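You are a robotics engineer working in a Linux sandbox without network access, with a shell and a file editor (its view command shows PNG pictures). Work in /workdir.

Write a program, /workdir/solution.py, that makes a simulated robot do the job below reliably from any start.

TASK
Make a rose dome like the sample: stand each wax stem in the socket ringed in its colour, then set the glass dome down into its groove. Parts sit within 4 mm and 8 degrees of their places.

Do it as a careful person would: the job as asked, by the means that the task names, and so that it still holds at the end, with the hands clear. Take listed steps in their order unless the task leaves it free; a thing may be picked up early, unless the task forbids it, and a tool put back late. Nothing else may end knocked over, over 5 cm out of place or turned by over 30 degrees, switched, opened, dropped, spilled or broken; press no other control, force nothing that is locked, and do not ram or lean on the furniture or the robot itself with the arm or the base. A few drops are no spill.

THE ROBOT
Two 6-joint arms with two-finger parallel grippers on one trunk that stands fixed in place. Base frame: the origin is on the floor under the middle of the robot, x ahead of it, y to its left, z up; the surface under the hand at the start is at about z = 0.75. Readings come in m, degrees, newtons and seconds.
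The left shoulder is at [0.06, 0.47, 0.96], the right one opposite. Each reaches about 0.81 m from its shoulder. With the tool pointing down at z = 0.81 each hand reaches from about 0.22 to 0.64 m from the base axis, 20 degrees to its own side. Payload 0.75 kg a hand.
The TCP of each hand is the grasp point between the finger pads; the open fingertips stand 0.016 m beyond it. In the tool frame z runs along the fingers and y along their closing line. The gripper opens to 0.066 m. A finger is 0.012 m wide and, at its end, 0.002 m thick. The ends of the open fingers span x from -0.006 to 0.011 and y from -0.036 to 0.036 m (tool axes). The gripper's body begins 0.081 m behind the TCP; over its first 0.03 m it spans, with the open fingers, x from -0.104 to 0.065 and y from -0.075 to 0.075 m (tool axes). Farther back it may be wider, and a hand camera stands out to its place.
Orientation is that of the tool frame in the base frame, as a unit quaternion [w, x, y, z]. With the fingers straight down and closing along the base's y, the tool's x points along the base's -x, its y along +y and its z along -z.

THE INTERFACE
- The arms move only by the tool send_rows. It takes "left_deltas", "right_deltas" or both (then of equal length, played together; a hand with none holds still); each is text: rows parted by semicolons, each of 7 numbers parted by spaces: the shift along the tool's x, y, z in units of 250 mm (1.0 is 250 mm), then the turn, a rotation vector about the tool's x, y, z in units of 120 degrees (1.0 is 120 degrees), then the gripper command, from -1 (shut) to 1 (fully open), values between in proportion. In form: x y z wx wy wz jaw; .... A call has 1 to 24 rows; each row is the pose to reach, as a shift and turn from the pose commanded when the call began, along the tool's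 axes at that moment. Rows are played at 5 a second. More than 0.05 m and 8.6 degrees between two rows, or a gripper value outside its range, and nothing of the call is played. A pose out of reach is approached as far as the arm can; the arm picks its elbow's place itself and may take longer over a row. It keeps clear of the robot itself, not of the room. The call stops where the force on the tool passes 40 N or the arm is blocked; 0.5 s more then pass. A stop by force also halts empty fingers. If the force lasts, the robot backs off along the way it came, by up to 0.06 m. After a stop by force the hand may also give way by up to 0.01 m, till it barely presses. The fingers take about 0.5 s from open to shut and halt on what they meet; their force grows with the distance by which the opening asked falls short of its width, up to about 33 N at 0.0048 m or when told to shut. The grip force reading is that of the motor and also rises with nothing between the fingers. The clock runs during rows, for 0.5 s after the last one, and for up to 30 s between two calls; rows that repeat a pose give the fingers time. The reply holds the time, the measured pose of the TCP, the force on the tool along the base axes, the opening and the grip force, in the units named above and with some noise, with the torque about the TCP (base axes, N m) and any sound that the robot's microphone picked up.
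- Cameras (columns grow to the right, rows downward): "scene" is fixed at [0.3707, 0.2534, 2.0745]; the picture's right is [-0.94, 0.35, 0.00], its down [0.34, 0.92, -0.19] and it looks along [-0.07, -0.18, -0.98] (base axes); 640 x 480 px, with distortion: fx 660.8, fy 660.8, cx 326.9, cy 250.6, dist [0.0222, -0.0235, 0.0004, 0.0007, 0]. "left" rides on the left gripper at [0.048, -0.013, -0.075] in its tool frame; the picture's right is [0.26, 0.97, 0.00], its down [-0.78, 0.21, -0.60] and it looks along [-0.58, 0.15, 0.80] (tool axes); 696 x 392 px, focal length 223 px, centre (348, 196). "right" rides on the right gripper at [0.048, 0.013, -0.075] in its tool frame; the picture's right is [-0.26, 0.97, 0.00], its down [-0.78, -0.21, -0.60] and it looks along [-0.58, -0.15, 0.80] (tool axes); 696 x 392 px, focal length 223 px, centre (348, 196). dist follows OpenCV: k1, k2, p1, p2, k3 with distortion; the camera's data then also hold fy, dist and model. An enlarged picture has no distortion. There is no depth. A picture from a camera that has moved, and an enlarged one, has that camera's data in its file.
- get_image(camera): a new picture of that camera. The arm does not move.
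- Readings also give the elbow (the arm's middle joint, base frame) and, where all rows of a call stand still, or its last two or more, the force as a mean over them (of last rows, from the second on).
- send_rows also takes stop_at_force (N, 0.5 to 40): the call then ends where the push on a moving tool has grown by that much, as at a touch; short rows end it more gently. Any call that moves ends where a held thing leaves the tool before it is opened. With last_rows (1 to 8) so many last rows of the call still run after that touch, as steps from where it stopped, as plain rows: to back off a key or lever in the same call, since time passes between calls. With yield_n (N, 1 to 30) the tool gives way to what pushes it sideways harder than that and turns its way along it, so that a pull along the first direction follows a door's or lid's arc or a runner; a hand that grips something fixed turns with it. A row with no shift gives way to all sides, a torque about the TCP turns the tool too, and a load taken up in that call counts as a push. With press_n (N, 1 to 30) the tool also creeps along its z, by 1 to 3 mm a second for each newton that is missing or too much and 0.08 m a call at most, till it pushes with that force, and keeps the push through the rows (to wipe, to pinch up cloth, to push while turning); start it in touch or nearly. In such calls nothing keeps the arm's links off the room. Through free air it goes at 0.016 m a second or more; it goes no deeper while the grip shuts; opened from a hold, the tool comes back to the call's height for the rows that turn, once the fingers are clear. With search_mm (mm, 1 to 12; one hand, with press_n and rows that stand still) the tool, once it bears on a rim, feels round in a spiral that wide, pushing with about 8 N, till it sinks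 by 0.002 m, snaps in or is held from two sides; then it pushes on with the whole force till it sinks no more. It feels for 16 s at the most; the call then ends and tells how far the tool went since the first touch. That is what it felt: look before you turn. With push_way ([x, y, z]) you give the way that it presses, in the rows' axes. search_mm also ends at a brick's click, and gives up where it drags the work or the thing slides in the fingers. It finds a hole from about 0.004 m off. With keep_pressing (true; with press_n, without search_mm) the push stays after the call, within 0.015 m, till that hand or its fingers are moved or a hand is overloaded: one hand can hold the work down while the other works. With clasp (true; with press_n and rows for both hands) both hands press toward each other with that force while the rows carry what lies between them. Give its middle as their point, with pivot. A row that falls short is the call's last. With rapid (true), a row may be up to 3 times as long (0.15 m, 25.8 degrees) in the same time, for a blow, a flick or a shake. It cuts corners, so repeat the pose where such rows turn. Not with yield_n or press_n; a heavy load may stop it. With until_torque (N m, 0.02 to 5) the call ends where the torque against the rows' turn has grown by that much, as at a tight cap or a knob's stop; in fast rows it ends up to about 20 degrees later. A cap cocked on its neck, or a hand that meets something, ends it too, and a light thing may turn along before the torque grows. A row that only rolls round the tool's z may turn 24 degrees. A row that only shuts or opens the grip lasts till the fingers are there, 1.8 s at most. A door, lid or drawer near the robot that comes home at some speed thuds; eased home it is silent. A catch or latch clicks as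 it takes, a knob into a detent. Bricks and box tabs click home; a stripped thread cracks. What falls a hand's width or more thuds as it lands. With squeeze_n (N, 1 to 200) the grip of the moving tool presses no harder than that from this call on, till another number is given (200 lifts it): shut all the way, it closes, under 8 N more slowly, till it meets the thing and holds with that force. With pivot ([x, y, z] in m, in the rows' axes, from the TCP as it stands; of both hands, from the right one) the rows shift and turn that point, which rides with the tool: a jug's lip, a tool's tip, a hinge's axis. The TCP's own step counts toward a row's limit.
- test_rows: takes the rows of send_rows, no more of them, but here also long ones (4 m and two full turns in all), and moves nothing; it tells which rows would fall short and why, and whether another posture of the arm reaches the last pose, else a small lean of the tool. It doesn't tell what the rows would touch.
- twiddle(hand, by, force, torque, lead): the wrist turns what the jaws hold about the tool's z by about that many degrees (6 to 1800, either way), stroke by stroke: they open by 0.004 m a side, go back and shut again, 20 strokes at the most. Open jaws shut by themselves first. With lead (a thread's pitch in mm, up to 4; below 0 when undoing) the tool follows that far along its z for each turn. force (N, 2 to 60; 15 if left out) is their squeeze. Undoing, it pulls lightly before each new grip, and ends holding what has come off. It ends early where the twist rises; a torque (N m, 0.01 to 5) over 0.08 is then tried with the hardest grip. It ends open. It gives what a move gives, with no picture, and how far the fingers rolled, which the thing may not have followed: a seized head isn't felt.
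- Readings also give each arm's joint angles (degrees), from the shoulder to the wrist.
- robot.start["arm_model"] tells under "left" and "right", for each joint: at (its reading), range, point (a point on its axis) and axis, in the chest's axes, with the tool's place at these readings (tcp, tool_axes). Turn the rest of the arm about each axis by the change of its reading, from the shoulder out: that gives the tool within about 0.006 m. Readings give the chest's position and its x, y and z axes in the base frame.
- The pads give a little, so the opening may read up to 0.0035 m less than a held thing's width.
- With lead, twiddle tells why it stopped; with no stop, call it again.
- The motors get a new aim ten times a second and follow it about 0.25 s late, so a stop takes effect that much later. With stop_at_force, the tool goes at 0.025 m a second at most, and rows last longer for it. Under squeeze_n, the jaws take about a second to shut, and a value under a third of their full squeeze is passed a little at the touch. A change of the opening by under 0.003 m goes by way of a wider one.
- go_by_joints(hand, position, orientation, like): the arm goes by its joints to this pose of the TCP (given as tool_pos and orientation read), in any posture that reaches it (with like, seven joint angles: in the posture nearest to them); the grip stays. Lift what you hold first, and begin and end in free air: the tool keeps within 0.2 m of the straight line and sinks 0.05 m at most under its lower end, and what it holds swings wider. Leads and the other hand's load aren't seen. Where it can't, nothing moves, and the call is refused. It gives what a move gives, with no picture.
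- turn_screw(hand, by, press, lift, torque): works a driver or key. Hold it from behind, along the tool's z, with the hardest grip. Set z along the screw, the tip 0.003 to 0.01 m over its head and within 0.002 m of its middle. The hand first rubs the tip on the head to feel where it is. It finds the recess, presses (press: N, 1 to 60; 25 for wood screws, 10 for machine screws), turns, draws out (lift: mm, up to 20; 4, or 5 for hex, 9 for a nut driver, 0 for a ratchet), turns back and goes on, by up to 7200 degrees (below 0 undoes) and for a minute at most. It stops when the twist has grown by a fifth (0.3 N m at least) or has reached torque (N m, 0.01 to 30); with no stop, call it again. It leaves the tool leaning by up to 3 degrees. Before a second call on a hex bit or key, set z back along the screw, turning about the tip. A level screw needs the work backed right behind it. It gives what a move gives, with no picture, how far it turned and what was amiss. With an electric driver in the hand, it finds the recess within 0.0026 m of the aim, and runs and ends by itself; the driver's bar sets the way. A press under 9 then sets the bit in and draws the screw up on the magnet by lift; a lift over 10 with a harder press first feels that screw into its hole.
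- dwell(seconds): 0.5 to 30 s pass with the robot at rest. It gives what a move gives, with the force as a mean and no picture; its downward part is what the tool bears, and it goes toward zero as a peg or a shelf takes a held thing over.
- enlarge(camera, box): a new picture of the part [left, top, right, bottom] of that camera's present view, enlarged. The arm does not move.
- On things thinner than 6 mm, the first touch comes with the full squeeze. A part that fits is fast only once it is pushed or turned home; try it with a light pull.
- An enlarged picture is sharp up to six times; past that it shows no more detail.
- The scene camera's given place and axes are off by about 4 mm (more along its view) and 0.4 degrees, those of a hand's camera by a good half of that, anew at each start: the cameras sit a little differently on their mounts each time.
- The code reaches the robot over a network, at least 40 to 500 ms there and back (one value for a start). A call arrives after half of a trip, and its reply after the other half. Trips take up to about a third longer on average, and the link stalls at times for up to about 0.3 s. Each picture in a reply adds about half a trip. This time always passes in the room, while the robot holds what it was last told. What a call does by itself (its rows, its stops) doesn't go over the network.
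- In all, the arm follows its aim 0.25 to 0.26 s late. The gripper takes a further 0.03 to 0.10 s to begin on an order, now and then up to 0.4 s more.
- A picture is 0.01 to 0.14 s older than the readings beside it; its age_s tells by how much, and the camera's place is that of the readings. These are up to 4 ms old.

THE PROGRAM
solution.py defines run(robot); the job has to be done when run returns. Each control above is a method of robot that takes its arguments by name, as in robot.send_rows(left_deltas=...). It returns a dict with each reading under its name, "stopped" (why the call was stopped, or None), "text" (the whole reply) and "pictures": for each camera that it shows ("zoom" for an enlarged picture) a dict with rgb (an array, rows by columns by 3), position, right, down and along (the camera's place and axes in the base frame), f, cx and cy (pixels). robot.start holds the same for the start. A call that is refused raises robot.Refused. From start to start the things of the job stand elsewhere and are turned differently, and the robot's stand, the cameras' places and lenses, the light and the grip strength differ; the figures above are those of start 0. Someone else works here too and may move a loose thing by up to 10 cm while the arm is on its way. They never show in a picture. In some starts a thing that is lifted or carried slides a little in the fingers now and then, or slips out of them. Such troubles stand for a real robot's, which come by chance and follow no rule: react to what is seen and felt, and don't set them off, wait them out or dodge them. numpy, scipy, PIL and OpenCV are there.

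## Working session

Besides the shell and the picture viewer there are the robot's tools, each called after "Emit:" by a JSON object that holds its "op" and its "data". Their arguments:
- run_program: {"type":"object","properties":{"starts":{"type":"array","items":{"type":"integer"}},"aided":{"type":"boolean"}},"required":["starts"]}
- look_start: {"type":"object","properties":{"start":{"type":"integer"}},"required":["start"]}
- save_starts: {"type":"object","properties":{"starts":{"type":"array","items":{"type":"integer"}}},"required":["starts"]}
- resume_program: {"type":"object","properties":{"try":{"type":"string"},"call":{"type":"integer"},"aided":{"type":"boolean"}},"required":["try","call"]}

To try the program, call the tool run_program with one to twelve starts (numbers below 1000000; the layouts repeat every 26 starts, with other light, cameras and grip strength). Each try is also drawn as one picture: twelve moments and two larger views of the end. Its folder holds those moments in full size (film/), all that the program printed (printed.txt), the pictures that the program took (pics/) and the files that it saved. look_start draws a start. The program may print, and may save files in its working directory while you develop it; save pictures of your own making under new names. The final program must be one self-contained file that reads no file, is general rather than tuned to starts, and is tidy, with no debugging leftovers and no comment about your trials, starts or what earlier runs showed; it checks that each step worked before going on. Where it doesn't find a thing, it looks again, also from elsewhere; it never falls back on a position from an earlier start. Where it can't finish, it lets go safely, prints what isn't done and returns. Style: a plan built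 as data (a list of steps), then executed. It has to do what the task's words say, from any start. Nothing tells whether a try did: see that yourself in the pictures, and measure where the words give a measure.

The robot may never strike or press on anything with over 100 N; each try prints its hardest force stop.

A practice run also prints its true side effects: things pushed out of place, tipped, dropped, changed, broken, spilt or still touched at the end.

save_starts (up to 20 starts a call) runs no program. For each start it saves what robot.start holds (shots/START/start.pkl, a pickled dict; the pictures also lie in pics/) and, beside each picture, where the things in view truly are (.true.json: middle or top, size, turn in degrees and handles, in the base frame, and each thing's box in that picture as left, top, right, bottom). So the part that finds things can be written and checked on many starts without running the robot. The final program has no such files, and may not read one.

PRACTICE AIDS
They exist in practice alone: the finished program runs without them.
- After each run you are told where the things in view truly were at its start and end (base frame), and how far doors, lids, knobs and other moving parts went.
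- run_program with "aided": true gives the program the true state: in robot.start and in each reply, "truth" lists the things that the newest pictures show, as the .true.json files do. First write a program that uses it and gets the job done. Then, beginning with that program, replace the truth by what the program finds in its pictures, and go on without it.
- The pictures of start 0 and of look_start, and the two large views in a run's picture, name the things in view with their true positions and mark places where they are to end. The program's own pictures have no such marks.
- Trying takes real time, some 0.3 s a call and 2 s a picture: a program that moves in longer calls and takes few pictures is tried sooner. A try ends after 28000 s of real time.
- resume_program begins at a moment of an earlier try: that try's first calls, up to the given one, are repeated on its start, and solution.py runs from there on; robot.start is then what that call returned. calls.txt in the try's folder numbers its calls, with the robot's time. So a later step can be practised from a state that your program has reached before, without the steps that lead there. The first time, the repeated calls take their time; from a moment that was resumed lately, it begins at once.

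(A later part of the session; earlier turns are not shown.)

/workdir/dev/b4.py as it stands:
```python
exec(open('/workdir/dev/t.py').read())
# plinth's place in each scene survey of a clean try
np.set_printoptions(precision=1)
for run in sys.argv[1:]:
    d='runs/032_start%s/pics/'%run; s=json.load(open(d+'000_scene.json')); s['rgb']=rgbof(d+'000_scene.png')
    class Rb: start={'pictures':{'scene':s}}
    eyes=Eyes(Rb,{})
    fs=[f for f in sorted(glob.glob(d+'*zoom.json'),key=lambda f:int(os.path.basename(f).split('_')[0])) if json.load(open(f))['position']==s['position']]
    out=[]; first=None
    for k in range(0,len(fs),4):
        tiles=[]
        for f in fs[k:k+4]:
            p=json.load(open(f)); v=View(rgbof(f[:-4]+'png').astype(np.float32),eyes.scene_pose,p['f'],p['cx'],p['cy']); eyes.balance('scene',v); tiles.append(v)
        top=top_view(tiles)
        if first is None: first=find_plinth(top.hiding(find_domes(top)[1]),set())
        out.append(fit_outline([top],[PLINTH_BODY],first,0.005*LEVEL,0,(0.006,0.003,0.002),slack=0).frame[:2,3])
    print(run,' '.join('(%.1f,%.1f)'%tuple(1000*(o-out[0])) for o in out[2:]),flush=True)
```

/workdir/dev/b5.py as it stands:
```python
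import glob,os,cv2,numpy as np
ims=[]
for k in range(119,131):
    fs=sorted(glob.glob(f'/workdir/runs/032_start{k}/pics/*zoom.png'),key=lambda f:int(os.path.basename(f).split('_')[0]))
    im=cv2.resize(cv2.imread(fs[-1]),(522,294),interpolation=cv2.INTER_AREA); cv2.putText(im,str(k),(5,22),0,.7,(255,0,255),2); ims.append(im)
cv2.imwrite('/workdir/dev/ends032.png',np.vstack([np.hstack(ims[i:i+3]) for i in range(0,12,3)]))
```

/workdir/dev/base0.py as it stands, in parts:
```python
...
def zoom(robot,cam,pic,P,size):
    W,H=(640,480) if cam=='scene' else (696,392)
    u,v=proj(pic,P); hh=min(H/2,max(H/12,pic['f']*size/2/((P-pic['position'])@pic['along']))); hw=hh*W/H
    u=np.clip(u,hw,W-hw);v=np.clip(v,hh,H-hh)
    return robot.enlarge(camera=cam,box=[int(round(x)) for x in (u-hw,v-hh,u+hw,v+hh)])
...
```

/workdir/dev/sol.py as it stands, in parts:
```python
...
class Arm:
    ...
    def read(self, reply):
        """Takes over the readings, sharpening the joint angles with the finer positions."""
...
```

View /workdir/dev/ends032.png

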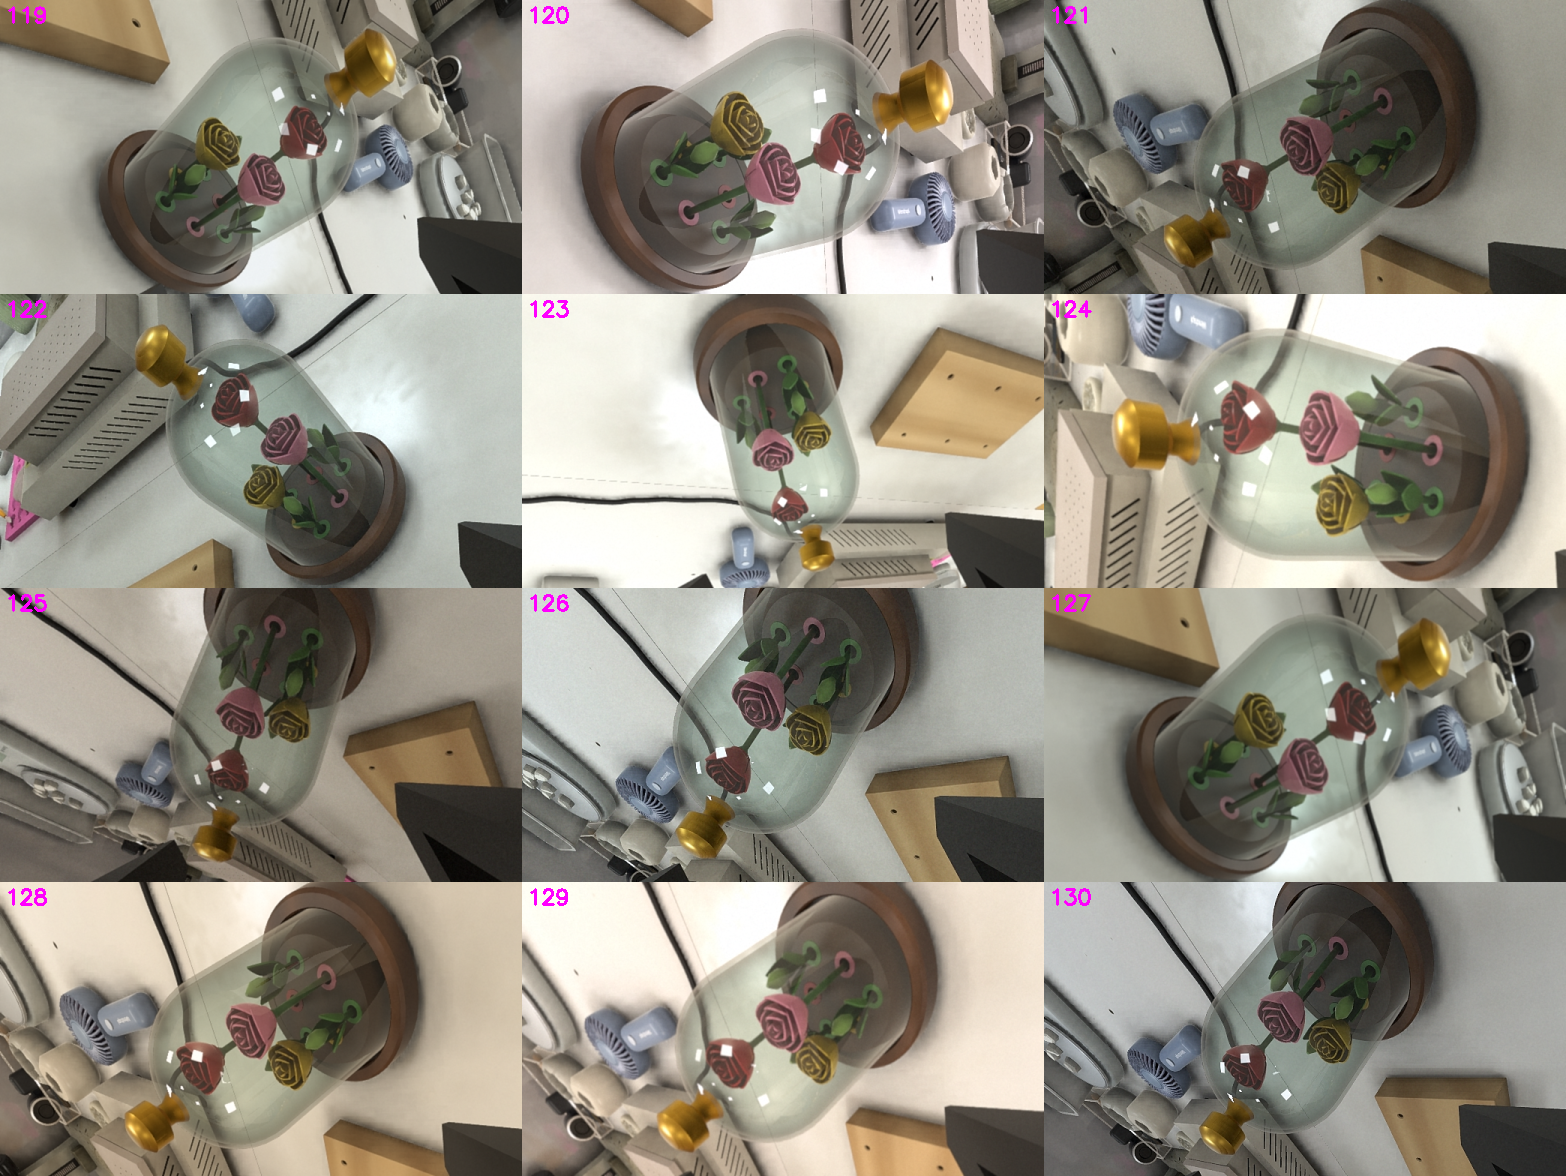

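Emit:
{"op": "run_program", "data": {"starts": [131,132,133,134,135,136,137,138,139,140,141,142]}}

```text
start 131: the program ran to its end; ended at 1484 s after 848 calls; force stops 0; side effects: none; picture: runs/033_start131/film.png
truly, at the start (base frame, m): yellow wax rose stem middle [0.458, 0.083, 0.759], turned -1.0 degrees; pink wax rose stem middle [0.281, 0.015, 0.759], turned -67.0 degrees; red wax rose stem middle [0.525, 0.021, 0.759], turned 15.0 degrees; green leaf sprig middle [0.261, 0.15, 0.756], turned -38.0 degrees; green leaf sprig middle [0.459, 0.136, 0.756], turned 138.0 degrees; green leaf sprig middle [0.435, 0.362, 0.756], turned 152.0 degrees; glass dome middle [0.491, -0.226, 0.833], turned -95.0 degrees; drying block middle [0.36, 0.175, 0.762], turned -90.0 degrees; walnut plinth middle [0.395, -0.02, 0.764], turned -90.0 degrees; finished sample middle [0.389, -0.365, 0.838], turned -90.0 degrees
truly, at the end (base frame, m): yellow wax rose stem middle [0.385, -0.004, 0.795], turned 165.0 degrees; pink wax rose stem middle [0.383, -0.036, 0.806], turned 118.0 degrees; red wax rose stem middle [0.413, -0.019, 0.817], turned -168.0 degrees; green leaf sprig middle [0.369, -0.019, 0.791], turned 24.0 degrees; green leaf sprig middle [0.409, -0.044, 0.791], turned 15.0 degrees; green leaf sprig middle [0.407, 0.001, 0.791], turned -117.0 degrees; glass dome middle [0.394, -0.02, 0.843], turned -95.0 degrees; finished sample middle [0.389, -0.365, 0.838], turned -90.0 degrees
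truly, parts that move: fan button slides from 0 (shut) to 2 (open) mm: -0 at the start, -0 to -0 on the way, -0 at the end; fan rotor turns from 0 (shut) to 360 (open) degrees: 0 at the start, 0 to 0 on the way, 0 at the end; sprung tweezer leaf turns from 0 (shut) to 6 (open) degrees: -0 at the start, -0 to -0 on the way, -0 at the end; dial turns from 0 (shut) to 355 (open) degrees: 0 at the start, 0 to 0 on the way, 0 at the end; hot plate knob turns from 0 (shut) to 240 (open) degrees: 0 at the start, 0 to 0 on the way, 0 at the end; top drawer unit drawer slides from 0 (shut) to 535 (open) mm: 0 at the start, 0 to 0 on the way, 0 at the end; wick case lid turns from 0 (shut) to 125 (open) degrees: -0 at the start, -0 to -0 on the way, -0 at the end
Setback while trying to stand the pink rose in its socket: the pink stem cannot be planted as it is held.
Setback while trying to stand the yellow rose in its socket: the left arm was stopped in row 6 (left hand): the held thing left the tool; the commanded pose is now the measured one.
Setback while trying to stand the yellow rose in its socket: it does not show in its socket from here.
The rose dome is finished.

start 132: the program ran to its end; ended at 1106 s after 726 calls; force stops 0; side effects: none; picture: runs/033_start132/film.png
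truly, at the start (base frame, m): yellow wax rose stem middle [0.428, 0.423, 0.759], turned 109.0 degrees; pink wax rose stem middle [0.546, 0.33, 0.759], turned 17.0 degrees; red wax rose stem middle [0.591, 0.386, 0.759], turned -110.0 degrees; green leaf sprig middle [0.607, 0.183, 0.756], turned -172.0 degrees; green leaf sprig middle [0.341, 0.248, 0.756], turned 5.0 degrees; green leaf sprig middle [0.601, 0.254, 0.756], turned 96.0 degrees; glass dome middle [0.465, -0.086, 0.833], turned -143.0 degrees; walnut plinth middle [0.495, 0.08, 0.764], turned -90.0 degrees; drying block middle [0.46, 0.275, 0.762], turned -90.0 degrees; finished sample middle [0.489, -0.265, 0.838], turned -90.0 degrees; warming plate cord middle [0.699, -0.14, 0.757]
truly, at the end (base frame, m): yellow wax rose stem middle [0.484, 0.097, 0.795], turned 14.0 degrees; pink wax rose stem middle [0.484, 0.062, 0.806], turned -59.0 degrees; red wax rose stem middle [0.516, 0.082, 0.817], turned 96.0 degrees; green leaf sprig middle [0.467, 0.079, 0.791], turned -97.0 degrees; green leaf sprig middle [0.507, 0.055, 0.791], turned -112.0 degrees; green leaf sprig middle [0.509, 0.105, 0.791], turned 26.0 degrees; glass dome middle [0.494, 0.081, 0.843], turned -142.0 degrees
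truly, parts that move: fan button slides from 0 (shut) to 2 (open) mm: -0 at the start, -0 to -0 on the way, -0 at the end; dial turns from 0 (shut) to 355 (open) degrees: 0 at the start, 0 to 0 on the way, 0 at the end; fan rotor turns from 0 (shut) to 360 (open) degrees: 0 at the start, 0 to 0 on the way, 0 at the end; top drawer unit drawer slides from 0 (shut) to 535 (open) mm: 0 at the start, 0 to 0 on the way, 0 at the end; sprung tweezer leaf turns from 0 (shut) to 6 (open) degrees: -0 at the start, -0 to -0 on the way, -0 at the end
Setback while trying to stand the yellow rose in its socket: it does not show in its socket from here.
The rose dome is finished.

start 133: the program ran to its end; ended at 1388 s after 755 calls; force stops 0; side effects: none; picture: runs/033_start133/film.png
truly, at the start (base frame, m): yellow wax rose stem middle [0.292, 0.279, 0.773], turned -89.0 degrees; pink wax rose stem middle [0.256, -0.1, 0.759], turned -168.0 degrees; red wax rose stem middle [0.532, 0.109, 0.759], turned -12.0 degrees; green leaf sprig middle [0.269, 0.032, 0.756], turned 77.0 degrees; green leaf sprig middle [0.469, 0.094, 0.756], turned 145.0 degrees; green leaf sprig middle [0.284, -0.02, 0.756], turned -82.0 degrees; glass dome middle [0.343, -0.219, 0.833], turned -85.0 degrees; walnut plinth middle [0.395, -0.02, 0.764], turned -90.0 degrees; drying block middle [0.328, 0.193, 0.762], turned -81.0 degrees; finished sample middle [0.389, -0.365, 0.838], turned -90.0 degrees; warming plate middle [0.688, 0.263, 0.804], turned -88.0 degrees; warming plate cord middle [0.599, -0.24, 0.757]
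truly, at the end (base frame, m): yellow wax rose stem middle [0.386, -0.003, 0.795], turned -46.0 degrees; pink wax rose stem middle [0.387, -0.037, 0.806], turned 25.0 degrees; red wax rose stem middle [0.417, -0.019, 0.817], turned 75.0 degrees; green leaf sprig middle [0.368, -0.022, 0.791], turned -104.0 degrees; green leaf sprig middle [0.41, 0.002, 0.791], turned -49.0 degrees; green leaf sprig middle [0.406, -0.043, 0.791], turned 164.0 degrees; glass dome middle [0.396, -0.02, 0.843], turned -84.0 degrees; finished sample middle [0.389, -0.365, 0.838], turned -90.0 degrees
truly, parts that move: fan button slides from 0 (shut) to 2 (open) mm: -0 at the start, -0 to -0 on the way, -0 at the end; fan rotor turns from 0 (shut) to 360 (open) degrees: 0 at the start, 0 to 0 on the way, 0 at the end; sprung tweezer leaf turns from 0 (shut) to 6 (open) degrees: -0 at the start, -0 to -0 on the way, -0 at the end; dial turns from 0 (shut) to 355 (open) degrees: 0 at the start, 0 to 0 on the way, 0 at the end; hot plate knob turns from 0 (shut) to 240 (open) degrees: 0 at the start, 0 to 0 on the way, 0 at the end; wick case lid turns from 0 (shut) to 125 (open) degrees: -0 at the start, -0 to -0 on the way, -0 at the end; top drawer unit drawer slides from 0 (shut) to 535 (open) mm: 0 at the start, 0 to 0 on the way, 0 at the end
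The rose dome is finished.

start 134: the program ran to its end; ended at 1053 s after 747 calls; force stops 0; side effects: none; picture: runs/033_start134/film.png
truly, at the start (base frame, m): yellow wax rose stem middle [0.388, 0.029, 0.759], turned -78.0 degrees; pink wax rose stem middle [0.636, 0.133, 0.759], turned -24.0 degrees; red wax rose stem middle [0.589, -0.098, 0.759], turned 39.0 degrees; green leaf sprig middle [0.491, 0.112, 0.756], turned 105.0 degrees; green leaf sprig middle [0.605, 0.273, 0.756], turned -124.0 degrees; green leaf sprig middle [0.455, 0.374, 0.756], turned -11.0 degrees; glass dome middle [0.433, -0.171, 0.833], turned -41.0 degrees; drying block middle [0.46, 0.225, 0.762], turned -90.0 degrees; walnut plinth middle [0.495, 0.03, 0.764], turned -90.0 degrees
truly, at the end (base frame, m): yellow wax rose stem middle [0.485, 0.048, 0.795], turned 16.0 degrees; pink wax rose stem middle [0.486, 0.013, 0.806], turned 59.0 degrees; red wax rose stem middle [0.516, 0.033, 0.817], turned 59.0 degrees; green leaf sprig middle [0.508, 0.053, 0.791], turned -80.0 degrees; green leaf sprig middle [0.467, 0.029, 0.791], turned -96.0 degrees; green leaf sprig middle [0.51, 0.007, 0.791], turned -4.0 degrees; glass dome middle [0.495, 0.032, 0.843], turned -41.0 degrees
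truly, parts that move: fan button slides from 0 (shut) to 2 (open) mm: -0 at the start, -0 to -0 on the way, -0 at the end; fan rotor turns from 0 (shut) to 360 (open) degrees: 0 at the start, 0 to 0 on the way, 0 at the end; hot plate knob turns from 0 (shut) to 240 (open) degrees: 0 at the start, 0 to 0 on the way, 0 at the end; dial turns from 0 (shut) to 355 (open) degrees: 0 at the start, 0 to 0 on the way, 0 at the end; top drawer unit drawer slides from 0 (shut) to 535 (open) mm: 0 at the start, 0 to 0 on the way, 0 at the end; wick case lid turns from 0 (shut) to 125 (open) degrees: -0 at the start, -0 to -0 on the way, -0 at the end; sprung tweezer leaf turns from 0 (shut) to 6 (open) degrees: -0 at the start, -0 to -0 on the way, -0 at the end
Setback while trying to stand the yellow rose in its socket: it does not show in its socket from here.
The rose dome is finished.

start 135: the program ran to its end; ended at 1153 s after 696 calls; force stops 0; side effects: none; picture: runs/033_start135/film.png
truly, at the start (base frame, m): yellow wax rose stem middle [0.412, 0.383, 0.759], turned -104.0 degrees; pink wax rose stem middle [0.508, 0.342, 0.759], turned 65.0 degrees; red wax rose stem middle [0.498, 0.206, 0.759], turned -143.0 degrees; green leaf sprig middle [0.331, 0.109, 0.756], turned 83.0 degrees; green leaf sprig middle [0.236, 0.169, 0.753], turned -20.0 degrees; green leaf sprig middle [0.295, -0.01, 0.756], turned -72.0 degrees; glass dome middle [0.398, -0.145, 0.833], turned 23.0 degrees; walnut plinth middle [0.395, 0.03, 0.764], turned -90.0 degrees; drying block middle [0.36, 0.225, 0.762], turned -90.0 degrees; finished sample middle [0.389, -0.315, 0.838], turned -90.0 degrees; warming plate cord middle [0.599, -0.19, 0.757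]; fan button middle [0.704, 0.091, 0.779], slid to -0.0 (shut 0.0, open 0.002); warming plate middle [0.688, 0.313, 0.804], turned -88.0 degrees; blue hand fan middle [0.725, 0.097, 0.768], turned -74.0 degrees
truly, at the end (base frame, m): yellow wax rose stem middle [0.385, 0.048, 0.795], turned 18.0 degrees; pink wax rose stem middle [0.386, 0.014, 0.806], turned 166.0 degrees; red wax rose stem middle [0.417, 0.03, 0.817], turned 96.0 degrees; green leaf sprig middle [0.407, 0.053, 0.791], turned -178.0 degrees; green leaf sprig middle [0.408, 0.005, 0.791], turned -100.0 degrees; green leaf sprig middle [0.37, 0.029, 0.791], turned -39.0 degrees; glass dome middle [0.395, 0.03, 0.843], turned 23.0 degrees
truly, parts that move: fan button slides from 0 (shut) to 2 (open) mm: -0 at the start, -0 to -0 on the way, -0 at the end; fan rotor turns from 0 (shut) to 360 (open) degrees: 0 at the start, 0 to 0 on the way, 0 at the end; dial turns from 0 (shut) to 355 (open) degrees: 0 at the start, 0 to 0 on the way, 0 at the end; sprung tweezer leaf turns from 0 (shut) to 6 (open) degrees: -0 at the start, -0 to -0 on the way, -0 at the end; wick case lid turns from 0 (shut) to 125 (open) degrees: -0 at the start, -0 to -0 on the way, -0 at the end
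The rose dome is finished.

start 136: the program ran to its end; ended at 1123 s after 680 calls; force stops 0; side effects: none; picture: runs/033_start136/film.png
truly, at the start (base frame, m): yellow wax rose stem middle [0.245, 0.211, 0.759], turned 159.0 degrees; pink wax rose stem middle [0.279, 0.345, 0.759], turned 102.0 degrees; red wax rose stem middle [0.516, 0.163, 0.759], turned -80.0 degrees; green leaf sprig middle [0.454, 0.291, 0.756], turned 5.0 degrees; green leaf sprig middle [0.382, 0.313, 0.756], turned -72.0 degrees; green leaf sprig middle [0.551, 0.066, 0.756], turned -103.0 degrees; glass dome middle [0.374, -0.187, 0.833], turned -94.0 degrees; walnut plinth middle [0.395, -0.02, 0.764], turned -90.0 degrees; warming plate middle [0.688, 0.263, 0.804], turned -88.0 degrees; drying block middle [0.36, 0.175, 0.762], turned -90.0 degrees; finished sample middle [0.389, -0.365, 0.838], turned -90.0 degrees; grey petal veiner middle [0.704, 0.485, 0.764], turned -83.0 degrees; warming plate cord middle [0.599, -0.24, 0.757]; pink silicone mould sheet middle [0.749, 0.475, 0.754], turned -89.0 degrees; white wax petal middle [0.641, 0.621, 0.77], turned -73.0 degrees; black curved tweezers middle [0.789, 0.465, 0.76], turned -14.0 degrees
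truly, at the end (base frame, m): yellow wax rose stem middle [0.385, -0.002, 0.795], turned 35.0 degrees; pink wax rose stem middle [0.385, -0.037, 0.806], turned 41.0 degrees; red wax rose stem middle [0.416, -0.018, 0.817], turned 81.0 degrees; green leaf sprig middle [0.409, 0.002, 0.791], turned -56.0 degrees; green leaf sprig middle [0.409, -0.044, 0.791], turned -61.0 degrees; green leaf sprig middle [0.368, -0.022, 0.791], turned -85.0 degrees; glass dome middle [0.395, -0.02, 0.843], turned -94.0 degrees; finished sample middle [0.389, -0.365, 0.838], turned -90.0 degrees
truly, parts that move: fan rotor turns from 0 (shut) to 360 (open) degrees: 0 at the start, 0 to 0 on the way, 0 at the end; dial turns from 0 (shut) to 355 (open) degrees: 0 at the start, 0 to 0 on the way, 0 at the end; fan button slides from 0 (shut) to 2 (open) mm: -0 at the start, -0 to -0 on the way, -0 at the end; hot plate knob turns from 0 (shut) to 240 (open) degrees: 0 at the start, 0 to 0 on the way, 0 at the end; sprung tweezer leaf turns from 0 (shut) to 6 (open) degrees: -0 at the start, -0 to -0 on the way, -0 at the end; wick case lid turns from 0 (shut) to 125 (open) degrees: -0 at the start, -0 to -0 on the way, -0 at the end
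Setback while trying to stand the yellow rose in its socket: it does not show in its socket from here.
The rose dome is finished.

start 137: the program ran to its end; ended at 1235 s after 794 calls; force stops 0; side effects: none; picture: runs/033_start137/film.png
truly, at the start (base frame, m): yellow wax rose stem middle [0.421, 0.24, 0.773], turned -101.0 degrees; pink wax rose stem middle [0.26, 0.207, 0.759], turned 162.0 degrees; red wax rose stem middle [0.272, -0.11, 0.759], turned 178.0 degrees; green leaf sprig middle [0.384, 0.07, 0.756], turned 132.0 degrees; green leaf sprig middle [0.519, 0.051, 0.756], turned 104.0 degrees; green leaf sprig middle [0.292, 0.014, 0.756], turned -5.0 degrees; glass dome middle [0.37, -0.195, 0.833], turned -34.0 degrees; walnut plinth middle [0.395, -0.02, 0.764], turned -90.0 degrees; drying block middle [0.36, 0.175, 0.762], turned -90.0 degrees; finished sample middle [0.389, -0.365, 0.838], turned -90.0 degrees; warming plate cord middle [0.599, -0.24, 0.757]
truly, at the end (base frame, m): yellow wax rose stem middle [0.385, -0.002, 0.795], turned -6.0 degrees; pink wax rose stem middle [0.385, -0.036, 0.806], turned 36.0 degrees; red wax rose stem middle [0.416, -0.02, 0.817], turned 99.0 degrees; green leaf sprig middle [0.366, -0.02, 0.791], turned -125.0 degrees; green leaf sprig middle [0.41, 0.003, 0.791], turned -56.0 degrees; green leaf sprig middle [0.409, -0.044, 0.791], turned -76.0 degrees; glass dome middle [0.395, -0.018, 0.843], turned -33.0 degrees; finished sample middle [0.389, -0.365, 0.838], turned -90.0 degrees
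truly, parts that move: fan button slides from 0 (shut) to 2 (open) mm: -0 at the start, -0 to -0 on the way, -0 at the end; fan rotor turns from 0 (shut) to 360 (open) degrees: 0 at the start, 0 to 0 on the way, 0 at the end; dial turns from 0 (shut) to 355 (open) degrees: 0 at the start, 0 to 0 on the way, 0 at the end; sprung tweezer leaf turns from 0 (shut) to 6 (open) degrees: -0 at the start, -0 to -0 on the way, -0 at the end; top drawer unit drawer slides from 0 (shut) to 535 (open) mm: 0 at the start, 0 to 0 on the way, 0 at the end; hot plate knob turns from 0 (shut) to 240 (open) degrees: 0 at the start, 0 to 0 on the way, 0 at the end; wick case lid turns from 0 (shut) to 125 (open) degrees: -0 at the start, -0 to -0 on the way, -0 at the end
Setback while trying to stand the right sprig in its socket: the fingers did not close on the green stem as they should.
The rose dome is finished.

start 138: the program ran to its end; ended at 1298 s after 759 calls; force stops 0; side effects: none; picture: runs/033_start138/film.png
truly, at the start (base frame, m): yellow wax rose stem middle [0.594, 0.206, 0.759], turned -125.0 degrees; pink wax rose stem middle [0.401, 0.069, 0.759], turned 4.0 degrees; red wax rose stem middle [0.34, 0.266, 0.754], turned 89.0 degrees; green leaf sprig middle [0.465, 0.4, 0.756], turned -128.0 degrees; green leaf sprig middle [0.608, -0.033, 0.756], turned -154.0 degrees; green leaf sprig middle [0.373, -0.053, 0.756], turned 173.0 degrees; glass dome middle [0.533, -0.17, 0.833], turned 166.0 degrees; drying block middle [0.46, 0.225, 0.762], turned -90.0 degrees; walnut plinth middle [0.495, 0.03, 0.764], turned -90.0 degrees; finished sample middle [0.489, -0.315, 0.838], turned -90.0 degrees
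truly, at the end (base frame, m): yellow wax rose stem middle [0.484, 0.046, 0.795], turned 39.0 degrees; pink wax rose stem middle [0.486, 0.012, 0.806], turned 52.0 degrees; red wax rose stem middle [0.516, 0.031, 0.817], turned 83.0 degrees; green leaf sprig middle [0.509, 0.051, 0.791], turned -66.0 degrees; green leaf sprig middle [0.468, 0.032, 0.791], turned 77.0 degrees; green leaf sprig middle [0.51, 0.006, 0.791], turned -11.0 degrees; glass dome middle [0.495, 0.03, 0.843], turned 166.0 degrees
truly, parts that move: fan rotor turns from 0 (shut) to 360 (open) degrees: 0 at the start, 0 to 0 on the way, 0 at the end; fan button slides from 0 (shut) to 2 (open) mm: -0 at the start, -0 to -0 on the way, -0 at the end; dial turns from 0 (shut) to 355 (open) degrees: 0 at the start, 0 to 0 on the way, 0 at the end; top drawer unit drawer slides from 0 (shut) to 535 (open) mm: 0 at the start, 0 to 0 on the way, 0 at the end; sprung tweezer leaf turns from 0 (shut) to 6 (open) degrees: -0 at the start, -0 to -0 on the way, -0 at the end; wick case lid turns from 0 (shut) to 125 (open) degrees: -0 at the start, -0 to -0 on the way, -0 at the end
Setback while trying to stand the red rose in its socket: it does not show in its socket from here.
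The rose dome is finished.

start 139: the program ran to its end; ended at 1036 s after 654 calls; force stops 0; side effects: none; picture: runs/033_start139/film.png
truly, at the start (base frame, m): yellow wax rose stem middle [0.358, 0.263, 0.759], turned -174.0 degrees; pink wax rose stem middle [0.38, 0.178, 0.759], turned -19.0 degrees; red wax rose stem middle [0.356, 0.093, 0.757], turned 57.0 degrees; green leaf sprig middle [0.657, 0.254, 0.756], turned -161.0 degrees; green leaf sprig middle [0.568, 0.341, 0.756], turned -100.0 degrees; green leaf sprig middle [0.569, 0.135, 0.756], turned 53.0 degrees; glass dome middle [0.521, -0.199, 0.833], turned 129.0 degrees; walnut plinth middle [0.495, -0.02, 0.764], turned -90.0 degrees; drying block middle [0.46, 0.175, 0.762], turned -90.0 degrees; finished sample middle [0.489, -0.365, 0.838], turned -90.0 degrees
truly, at the end (base frame, m): yellow wax rose stem middle [0.483, 0.0, 0.795], turned 13.0 degrees; pink wax rose stem middle [0.483, -0.035, 0.806], turned 44.0 degrees; red wax rose stem middle [0.515, -0.018, 0.817], turned 82.0 degrees; green leaf sprig middle [0.506, -0.039, 0.791], turned 88.0 degrees; green leaf sprig middle [0.466, -0.02, 0.791], turned -103.0 degrees; green leaf sprig middle [0.508, 0.007, 0.791], turned 35.0 degrees; glass dome middle [0.493, -0.018, 0.843], turned 129.0 degrees
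truly, parts that move: fan button slides from 0 (shut) to 2 (open) mm: -0 at the start, -0 to -0 on the way, -0 at the end; fan rotor turns from 0 (shut) to 360 (open) degrees: 0 at the start, 0 to 0 on the way, 0 at the end; dial turns from 0 (shut) to 355 (open) degrees: 0 at the start, 0 to 0 on the way, 0 at the end; sprung tweezer leaf turns from 0 (shut) to 6 (open) degrees: -0 at the start, -0 to -0 on the way, -0 at the end; top drawer unit drawer slides from 0 (shut) to 535 (open) mm: 0 at the start, 0 to 0 on the way, 0 at the end
The rose dome is finished.

start 140: the program ran to its end; ended at 1059 s after 723 calls; force stops 0; side effects: none; picture: runs/033_start140/film.png
truly, at the start (base frame, m): yellow wax rose stem middle [0.457, 0.313, 0.759], turned -30.0 degrees; pink wax rose stem middle [0.259, 0.107, 0.758], turned -61.0 degrees; red wax rose stem middle [0.241, 0.242, 0.755], turned 119.0 degrees; green leaf sprig middle [0.306, 0.304, 0.756], turned -27.0 degrees; green leaf sprig middle [0.445, 0.226, 0.756], turned 161.0 degrees; green leaf sprig middle [0.295, -0.006, 0.756], turned 63.0 degrees; glass dome middle [0.326, -0.149, 0.833], turned -169.0 degrees; walnut plinth middle [0.395, -0.02, 0.764], turned -90.0 degrees; drying block middle [0.36, 0.175, 0.762], turned -90.0 degrees; finished sample middle [0.389, -0.365, 0.838], turned -90.0 degrees; warming plate cord middle [0.599, -0.24, 0.757]; warming plate middle [0.688, 0.263, 0.804], turned -88.0 degrees; fan button middle [0.704, 0.041, 0.779], slid to -0.0 (shut 0.0, open 0.002); blue hand fan middle [0.725, 0.047, 0.768], turned -74.0 degrees
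truly, at the end (base frame, m): yellow wax rose stem middle [0.386, -0.003, 0.795], turned 17.0 degrees; pink wax rose stem middle [0.384, -0.036, 0.806], turned 40.0 degrees; red wax rose stem middle [0.413, -0.019, 0.817], turned 64.0 degrees; green leaf sprig middle [0.367, -0.021, 0.791], turned -104.0 degrees; green leaf sprig middle [0.41, -0.042, 0.791], turned 40.0 degrees; green leaf sprig middle [0.409, 0.002, 0.791], turned -55.0 degrees; glass dome middle [0.395, -0.02, 0.843], turned -169.0 degrees; finished sample middle [0.389, -0.365, 0.838], turned -90.0 degrees
truly, parts that move: fan button slides from 0 (shut) to 2 (open) mm: -0 at the start, -0 to -0 on the way, -0 at the end; fan rotor turns from 0 (shut) to 360 (open) degrees: 0 at the start, 0 to 0 on the way, 0 at the end; hot plate knob turns from 0 (shut) to 240 (open) degrees: 0 at the start, 0 to 0 on the way, 0 at the end; sprung tweezer leaf turns from 0 (shut) to 6 (open) degrees: -0 at the start, -0 to -0 on the way, -0 at the end; dial turns from 0 (shut) to 355 (open) degrees: 0 at the start, 0 to 0 on the way, 0 at the end; top drawer unit drawer slides from 0 (shut) to 535 (open) mm: 0 at the start, 0 to 0 on the way, 0 at the end; wick case lid turns from 0 (shut) to 125 (open) degrees: -0 at the start, -0 to -0 on the way, -0 at the end
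Setback while trying to stand the yellow rose in its socket: it does not show in its socket from here.
The rose dome is finished.

start 141: the program ran to its end; ended at 1014 s after 716 calls; force stops 0; side effects: none; picture: runs/033_start141/film.png
truly, at the start (base frame, m): yellow wax rose stem middle [0.416, 0.276, 0.759], turned -123.0 degrees; pink wax rose stem middle [0.431, 0.282, 0.759], turned -20.0 degrees; red wax rose stem middle [0.503, 0.421, 0.759], turned -39.0 degrees; green leaf sprig middle [0.646, 0.162, 0.756], turned 134.0 degrees; green leaf sprig middle [0.47, -0.079, 0.756], turned -30.0 degrees; green leaf sprig middle [0.424, -0.011, 0.756], turned 49.0 degrees; glass dome middle [0.626, -0.136, 0.833], turned 100.0 degrees; drying block middle [0.51, 0.225, 0.762], turned -90.0 degrees; walnut plinth middle [0.545, 0.03, 0.764], turned -90.0 degrees; finished sample middle [0.539, -0.315, 0.838], turned -90.0 degrees
truly, at the end (base frame, m): yellow wax rose stem middle [0.534, 0.048, 0.795], turned -37.0 degrees; pink wax rose stem middle [0.533, 0.013, 0.806], turned 40.0 degrees; red wax rose stem middle [0.566, 0.032, 0.817], turned 80.0 degrees; green leaf sprig middle [0.558, 0.005, 0.791], turned -91.0 degrees; green leaf sprig middle [0.519, 0.029, 0.791], turned -28.0 degrees; green leaf sprig middle [0.558, 0.051, 0.791], turned -88.0 degrees; glass dome middle [0.545, 0.03, 0.843], turned 120.0 degrees
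truly, parts that move: fan button slides from 0 (shut) to 2 (open) mm: -0 at the start, -0 to -0 on the way, -0 at the end; fan rotor turns from 0 (shut) to 360 (open) degrees: 0 at the start, 0 to 0 on the way, 0 at the end; dial turns from 0 (shut) to 355 (open) degrees: 0 at the start, 0 to 0 on the way, 0 at the end; top drawer unit drawer slides from 0 (shut) to 535 (open) mm: 0 at the start, 0 to 0 on the way, 0 at the end; wick case lid turns from 0 (shut) to 125 (open) degrees: -0 at the start, -0 to -0 on the way, -0 at the end; sprung tweezer leaf turns from 0 (shut) to 6 (open) degrees: -0 at the start, -0 to -0 on the way, -0 at the end
Setback while trying to stand the yellow rose in its socket: the left arm was stopped in row 6 (left hand): the held thing left the tool; the commanded pose is now the measured one.
Setback while trying to stand the yellow rose in its socket: it does not show in its socket from here.
The rose dome is finished.

start 142: the program ran to its end; ended at 1110 s after 718 calls; force stops 0; side effects: none; picture: runs/033_start142/film.png
truly, at the start (base frame, m): yellow wax rose stem middle [0.387, 0.342, 0.759], turned -130.0 degrees; pink wax rose stem middle [0.606, 0.104, 0.759], turned 2.0 degrees; red wax rose stem middle [0.382, -0.02, 0.759], turned -175.0 degrees; green leaf sprig middle [0.36, 0.246, 0.756], turned -31.0 degrees; green leaf sprig middle [0.446, 0.405, 0.756], turned -15.0 degrees; green leaf sprig middle [0.397, 0.106, 0.756], turned -107.0 degrees; glass dome middle [0.505, -0.134, 0.833], turned -167.0 degrees; drying block middle [0.46, 0.225, 0.762], turned -90.0 degrees; finished sample middle [0.489, -0.315, 0.838], turned -90.0 degrees; warming plate plug middle [0.773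, -0.508, 0.807], turned -90.0 degrees
truly, at the end (base frame, m): yellow wax rose stem middle [0.485, 0.047, 0.795], turned 28.0 degrees; pink wax rose stem middle [0.486, 0.013, 0.806], turned 2.0 degrees; red wax rose stem middle [0.516, 0.03, 0.817], turned 98.0 degrees; green leaf sprig middle [0.467, 0.028, 0.791], turned -104.0 degrees; green leaf sprig middle [0.508, 0.052, 0.791], turned -80.0 degrees; green leaf sprig middle [0.51, 0.008, 0.791], turned 9.0 degrees; glass dome middle [0.495, 0.03, 0.843], turned -167.0 degrees
truly, parts that move: fan rotor turns from 0 (shut) to 360 (open) degrees: 0 at the start, 0 to 0 on the way, 0 at the end; sprung tweezer leaf turns from 0 (shut) to 6 (open) degrees: -0 at the start, -0 to -0 on the way, -0 at the end; hot plate knob turns from 0 (shut) to 240 (open) degrees: 0 at the start, 0 to 0 on the way, 0 at the end; dial turns from 0 (shut) to 355 (open) degrees: 0 at the start, 0 to 0 on the way, 0 at the end; fan button slides from 0 (shut) to 2 (open) mm: -0 at the start, -0 to -0 on the way, -0 at the end; top drawer unit drawer slides from 0 (shut) to 535 (open) mm: 0 at the start, 0 to 0 on the way, 0 at the end
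The rose dome is finished.
```

```bash
cd /workdir; python3 - <<'E'
import re
s=open('dev/final.py').read()
D='''D={131:((395,-20),[(385,-4,795),(383,-36,806),(413,-19,817),(369,-19,791),(409,-44,791),(407,1,791),(394,-20,843)]),
132:((495,80),[(484,97,795),(484,62,806),(516,82,817),(467,79,791),(507,55,791),(509,105,791),(494,81,843)]),
133:((395,-20),[(386,-3,795),(387,-37,806),(417,-19,817),(368,-22,791),(410,2,791),(406,-43,791),(396,-20,843)]),
134:((495,30),[(485,48,795),(486,13,806),(516,33,817),(508,53,791),(467,29,791),(510,7,791),(495,32,843)]),
135:((395,30),[(385,48,795),(386,14,806),(417,30,817),(407,53,791),(408,5,791),(370,29,791),(395,30,843)]),
136:((395,-20),[(385,-2,795),(385,-37,806),(416,-18,817),(409,2,791),(409,-44,791),(368,-22,791),(395,-20,843)]),
137:((395,-20),[(385,-2,795),(385,-36,806),(416,-20,817),(366,-20,791),(410,3,791),(409,-44,791),(395,-18,843)]),
138:((495,30),[(484,46,795),(486,12,806),(516,31,817),(509,51,791),(468,32,791),(510,6,791),(495,30,843)]),
139:((495,-20),[(483,0,795),(483,-35,806),(515,-18,817),(506,-39,791),(466,-20,791),(508,7,791),(493,-18,843)]),
140:((395,-20),[(386,-3,795),(384,-36,806),(413,-19,817),(367,-21,791),(410,-42,791),(409,2,791),(395,-20,843)]),
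141:((545,30),[(534,48,795),(533,13,806),(566,32,817),(558,5,791),(519,29,791),(558,51,791),(545,30,843)]),
142:((495,30),[(485,47,795),(486,13,806),(516,30,817),(467,28,791),(508,52,791),(510,8,791),(495,30,843)])}
'''
exec(s[:s.index('D={')]+D+s[s.index('S=['):])
E
OMP_NUM_THREADS=1 python3 <(sed 's/032_/033_/' dev/b4.py) 139 134 137
sed 's/032/033/g; s/range(119,131)/range(131,143)/' dev/b5.py | python3
grep -n -i "stop\|left the" runs/033_start141/calls.txt runs/033_start131/calls.txt runs/032_start129/calls.txt runs/032_start127/calls.txt | cut -c1-140
```

```text
131 [1.3 2.4 2.2 1.4 0.8 2.8 1. ] [0, 1, 2]
132 [1.  1.2 2.2 1.4 2.2 1.7 1.4] [0, 1, 2]
133 [1.  2.  2.2 2.  2.1 2.5 1. ] [0, 1, 2]
134 [0.7 1.  3.2 0.6 1.4 1.6 2. ] [0, 1, 2]
135 [0.7 1.6 2.  1.6 1.7 2.2 0. ] [0, 1, 2]
136 [0.7 0.3 2.2 1.5 0.8 2.  0. ] [0, 1, 2]
137 [0.7 1.3 1.  2.  1.6 0.8 2. ] [0, 1, 2]
138 [1.6 1.2 1.4 2.5 2.  1.6 0. ] [0, 1, 2]
139 [3.4 3.  2.  5.1 2.  3.6 2.8] [0, 1, 2]
140 [1.  1.6 2.2 1.4 2.1 1.5 0. ] [0, 1, 2]
141 [1.2 2.  2.2 1.7 1.4 2.5 0. ] [0, 1, 2]
142 [0.3 1.  1.  2.2 1.5 2.1 0. ] [0, 1, 2]
139 (-0.0,-0.0) (-0.0,-0.0) (-0.0,0.1) (-0.5,0.8) (-0.9,1.2) (-1.4,1.3) (-1.6,1.5) (-2.0,2.0) (-2.0,2.0)
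134 (-0.0,0.1) (0.0,0.1) (-0.2,0.3) (-0.2,0.4) (0.0,0.7) (-0.4,1.1) (-0.4,1.1) (-0.4,1.0) (-0.4,1.1) (-0.4,1.1) (-0.4,1.1)
137 (-0.1,0.1) (-0.1,0.1) (-0.1,0.1) (-0.1,-0.0) (-0.1,-0.0) (-0.1,-0.0) (-0.9,1.2) (-1.1,1.6) (-1.1,1.7) (-1.1,1.7) (-1.1,1.6) (-0.7,1.4) (-0.7,1.4)
```

View /workdir/dev/ends033.png

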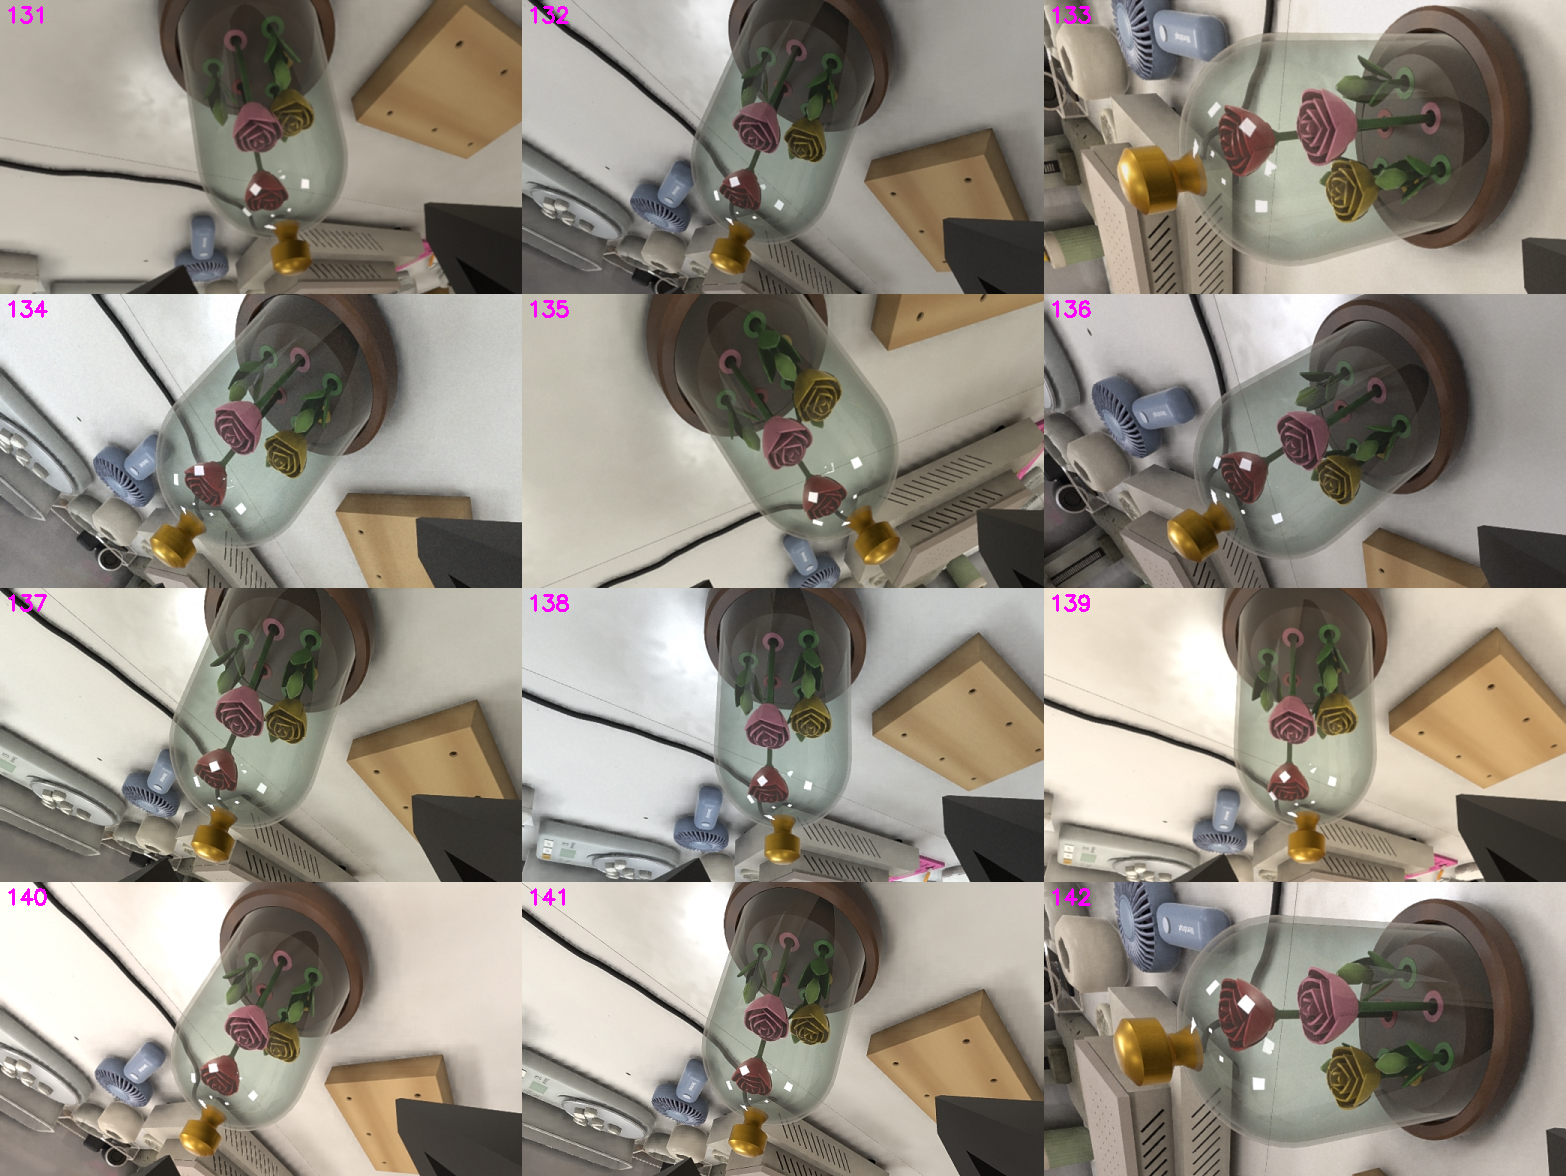

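Emit:
{"op": "run_program", "data": {"starts": [143,144]}}

```text
start 143: the program ran to its end; ended at 1471 s after 873 calls; force stops 0; side effects: none; picture: runs/034_start143/film.png
truly, at the start (base frame, m): yellow wax rose stem middle [0.26, -0.071, 0.759], turned 101.0 degrees; pink wax rose stem middle [0.497, 0.298, 0.759], turned 166.0 degrees; red wax rose stem middle [0.434, -0.125, 0.759], turned -93.0 degrees; green leaf sprig middle [0.266, 0.11, 0.756], turned 1.0 degrees; green leaf sprig middle [0.283, 0.034, 0.756], turned -100.0 degrees; green leaf sprig middle [0.483, 0.074, 0.756], turned -1.0 degrees; glass dome middle [0.508, -0.234, 0.833], turned 175.0 degrees; drying block middle [0.36, 0.175, 0.762], turned -90.0 degrees; finished sample middle [0.389, -0.365, 0.838], turned -90.0 degrees; walnut plinth middle [0.395, -0.02, 0.764], turned -90.0 degrees; warming plate middle [0.688, 0.263, 0.804], turned -88.0 degrees; warming plate cord middle [0.599, -0.24, 0.757]; blue hand fan middle [0.725, 0.047, 0.768], turned -74.0 degrees; dial middle [0.7, -0.39, 0.798], turned to 0.0 degrees (shut 0.0, open 355.0); fan rotor middle [0.773, 0.061, 0.768], turned to 0.0 degrees (shut 0.0, open 360.0); kitchen timer middle [0.7, -0.39, 0.767], turned -90.0 degrees
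truly, at the end (base frame, m): yellow wax rose stem middle [0.385, -0.003, 0.795], turned 16.0 degrees; pink wax rose stem middle [0.385, -0.038, 0.806], turned 164.0 degrees; red wax rose stem middle [0.414, -0.018, 0.817], turned -88.0 degrees; green leaf sprig middle [0.406, 0.005, 0.791], turned 154.0 degrees; green leaf sprig middle [0.408, -0.041, 0.791], turned 95.0 degrees; green leaf sprig middle [0.369, -0.019, 0.791], turned 15.0 degrees; glass dome middle [0.395, -0.02, 0.843], turned 174.0 degrees; finished sample middle [0.389, -0.365, 0.838], turned -90.0 degrees
truly, parts that move: dial turns from 0 (shut) to 355 (open) degrees: 0 at the start, 0 to 0 on the way, 0 at the end; fan rotor turns from 0 (shut) to 360 (open) degrees: 0 at the start, 0 to 0 on the way, 0 at the end; hot plate knob turns from 0 (shut) to 240 (open) degrees: 0 at the start, 0 to 0 on the way, 0 at the end; fan button slides from 0 (shut) to 2 (open) mm: -0 at the start, -0 to -0 on the way, -0 at the end; wick case lid turns from 0 (shut) to 125 (open) degrees: -0 at the start, -0 to -0 on the way, -0 at the end
Setback while trying to stand the yellow rose in its socket: the yellow stem has shifted in the fingers.
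Setback while trying to stand the yellow rose in its socket: it does not show in its socket from here.
The rose dome is finished.

start 144: the program ran to its end; ended at 1054 s after 779 calls; force stops 0; side effects: none; picture: runs/034_start144/film.png
truly, at the start (base frame, m): yellow wax rose stem middle [0.372, 0.173, 0.759], turned 17.0 degrees; pink wax rose stem middle [0.438, 0.353, 0.759], turned -2.0 degrees; red wax rose stem middle [0.608, 0.114, 0.759], turned -153.0 degrees; green leaf sprig middle [0.378, -0.003, 0.756], turned -21.0 degrees; green leaf sprig middle [0.568, 0.265, 0.756], turned 145.0 degrees; green leaf sprig middle [0.349, 0.286, 0.756], turned -76.0 degrees; glass dome middle [0.448, -0.194, 0.833], turned 55.0 degrees; drying block middle [0.46, 0.175, 0.762], turned -90.0 degrees; walnut plinth middle [0.495, -0.02, 0.764], turned -90.0 degrees; finished sample middle [0.489, -0.365, 0.838], turned -90.0 degrees
truly, at the end (base frame, m): yellow wax rose stem middle [0.486, -0.006, 0.795], turned 69.0 degrees; pink wax rose stem middle [0.488, -0.04, 0.806], turned 79.0 degrees; red wax rose stem middle [0.518, -0.021, 0.817], turned 73.0 degrees; green leaf sprig middle [0.51, -0.002, 0.791], turned -80.0 degrees; green leaf sprig middle [0.512, -0.045, 0.791], turned 43.0 degrees; green leaf sprig middle [0.468, -0.025, 0.791], turned -124.0 degrees; glass dome middle [0.497, -0.023, 0.843], turned 55.0 degrees
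truly, parts that move: fan button slides from 0 (shut) to 2 (open) mm: -0 at the start, -0 to -0 on the way, -0 at the end; fan rotor turns from 0 (shut) to 360 (open) degrees: 0 at the start, 0 to 0 on the way, 0 at the end; dial turns from 0 (shut) to 355 (open) degrees: 0 at the start, 0 to 0 on the way, 0 at the end; sprung tweezer leaf turns from 0 (shut) to 6 (open) degrees: -0 at the start, -0 to -0 on the way, -0 at the end; top drawer unit drawer slides from 0 (shut) to 535 (open) mm: 0 at the start, 0 to 0 on the way, 0 at the end
Setback while trying to stand the yellow rose in its socket: the yellow stem does not go into its socket.
The rose dome is finished.
```

```bash
cd /workdir; OMP_NUM_THREADS=1 python3 <(sed 's/032_/034_/' dev/b4.py) 143 144
python3 - <<'E'
import glob,os,re,cv2,numpy as np
ims=[]
def add(f,t):
    im=cv2.resize(cv2.imread(f),(464,261),interpolation=cv2.INTER_AREA); cv2.putText(im,t,(5,22),0,.7,(255,0,255),2); ims.append(im)
for k in 143,144:
    fs=sorted(glob.glob(f'runs/034_start{k}/pics/*zoom.png'),key=lambda f:int(os.path.basename(f).split('_')[0])); add(fs[-1],str(k))
cv2.imwrite('dev/ends034.png',np.hstack(ims))
for r in '033_start141','033_start131','032_start129','032_start127':
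    print(r,[os.path.basename(f) for f in sorted(glob.glob(f'runs/{r}/pics/*.png')) if 'zoom' not in f and '000_' not in f])
E
cmp solution.py runs/034_start144/solution.py && cmp solution.py runs/032_start119/solution.py && echo same file
```

```text
143 (-0.0,-0.0) (-0.0,-0.0) (-0.1,0.2) (-0.1,0.2) (-0.1,0.1) (-0.2,0.1) (-0.4,0.4) (-0.4,0.4) (-0.4,0.4) (-0.7,0.3) (-0.7,0.3) (-0.7,0.4) (-0.7,0.3) (-0.7,0.3)
144 (-0.0,0.0) (-0.0,0.1) (-0.1,0.5) (-0.2,0.5) (-0.2,0.5) (-0.2,-0.7) (-0.2,-0.7) (1.1,-2.6) (1.3,-3.0) (1.3,-3.0)
033_start141 []
033_start131 []
032_start129 []
032_start127 []
same file
```

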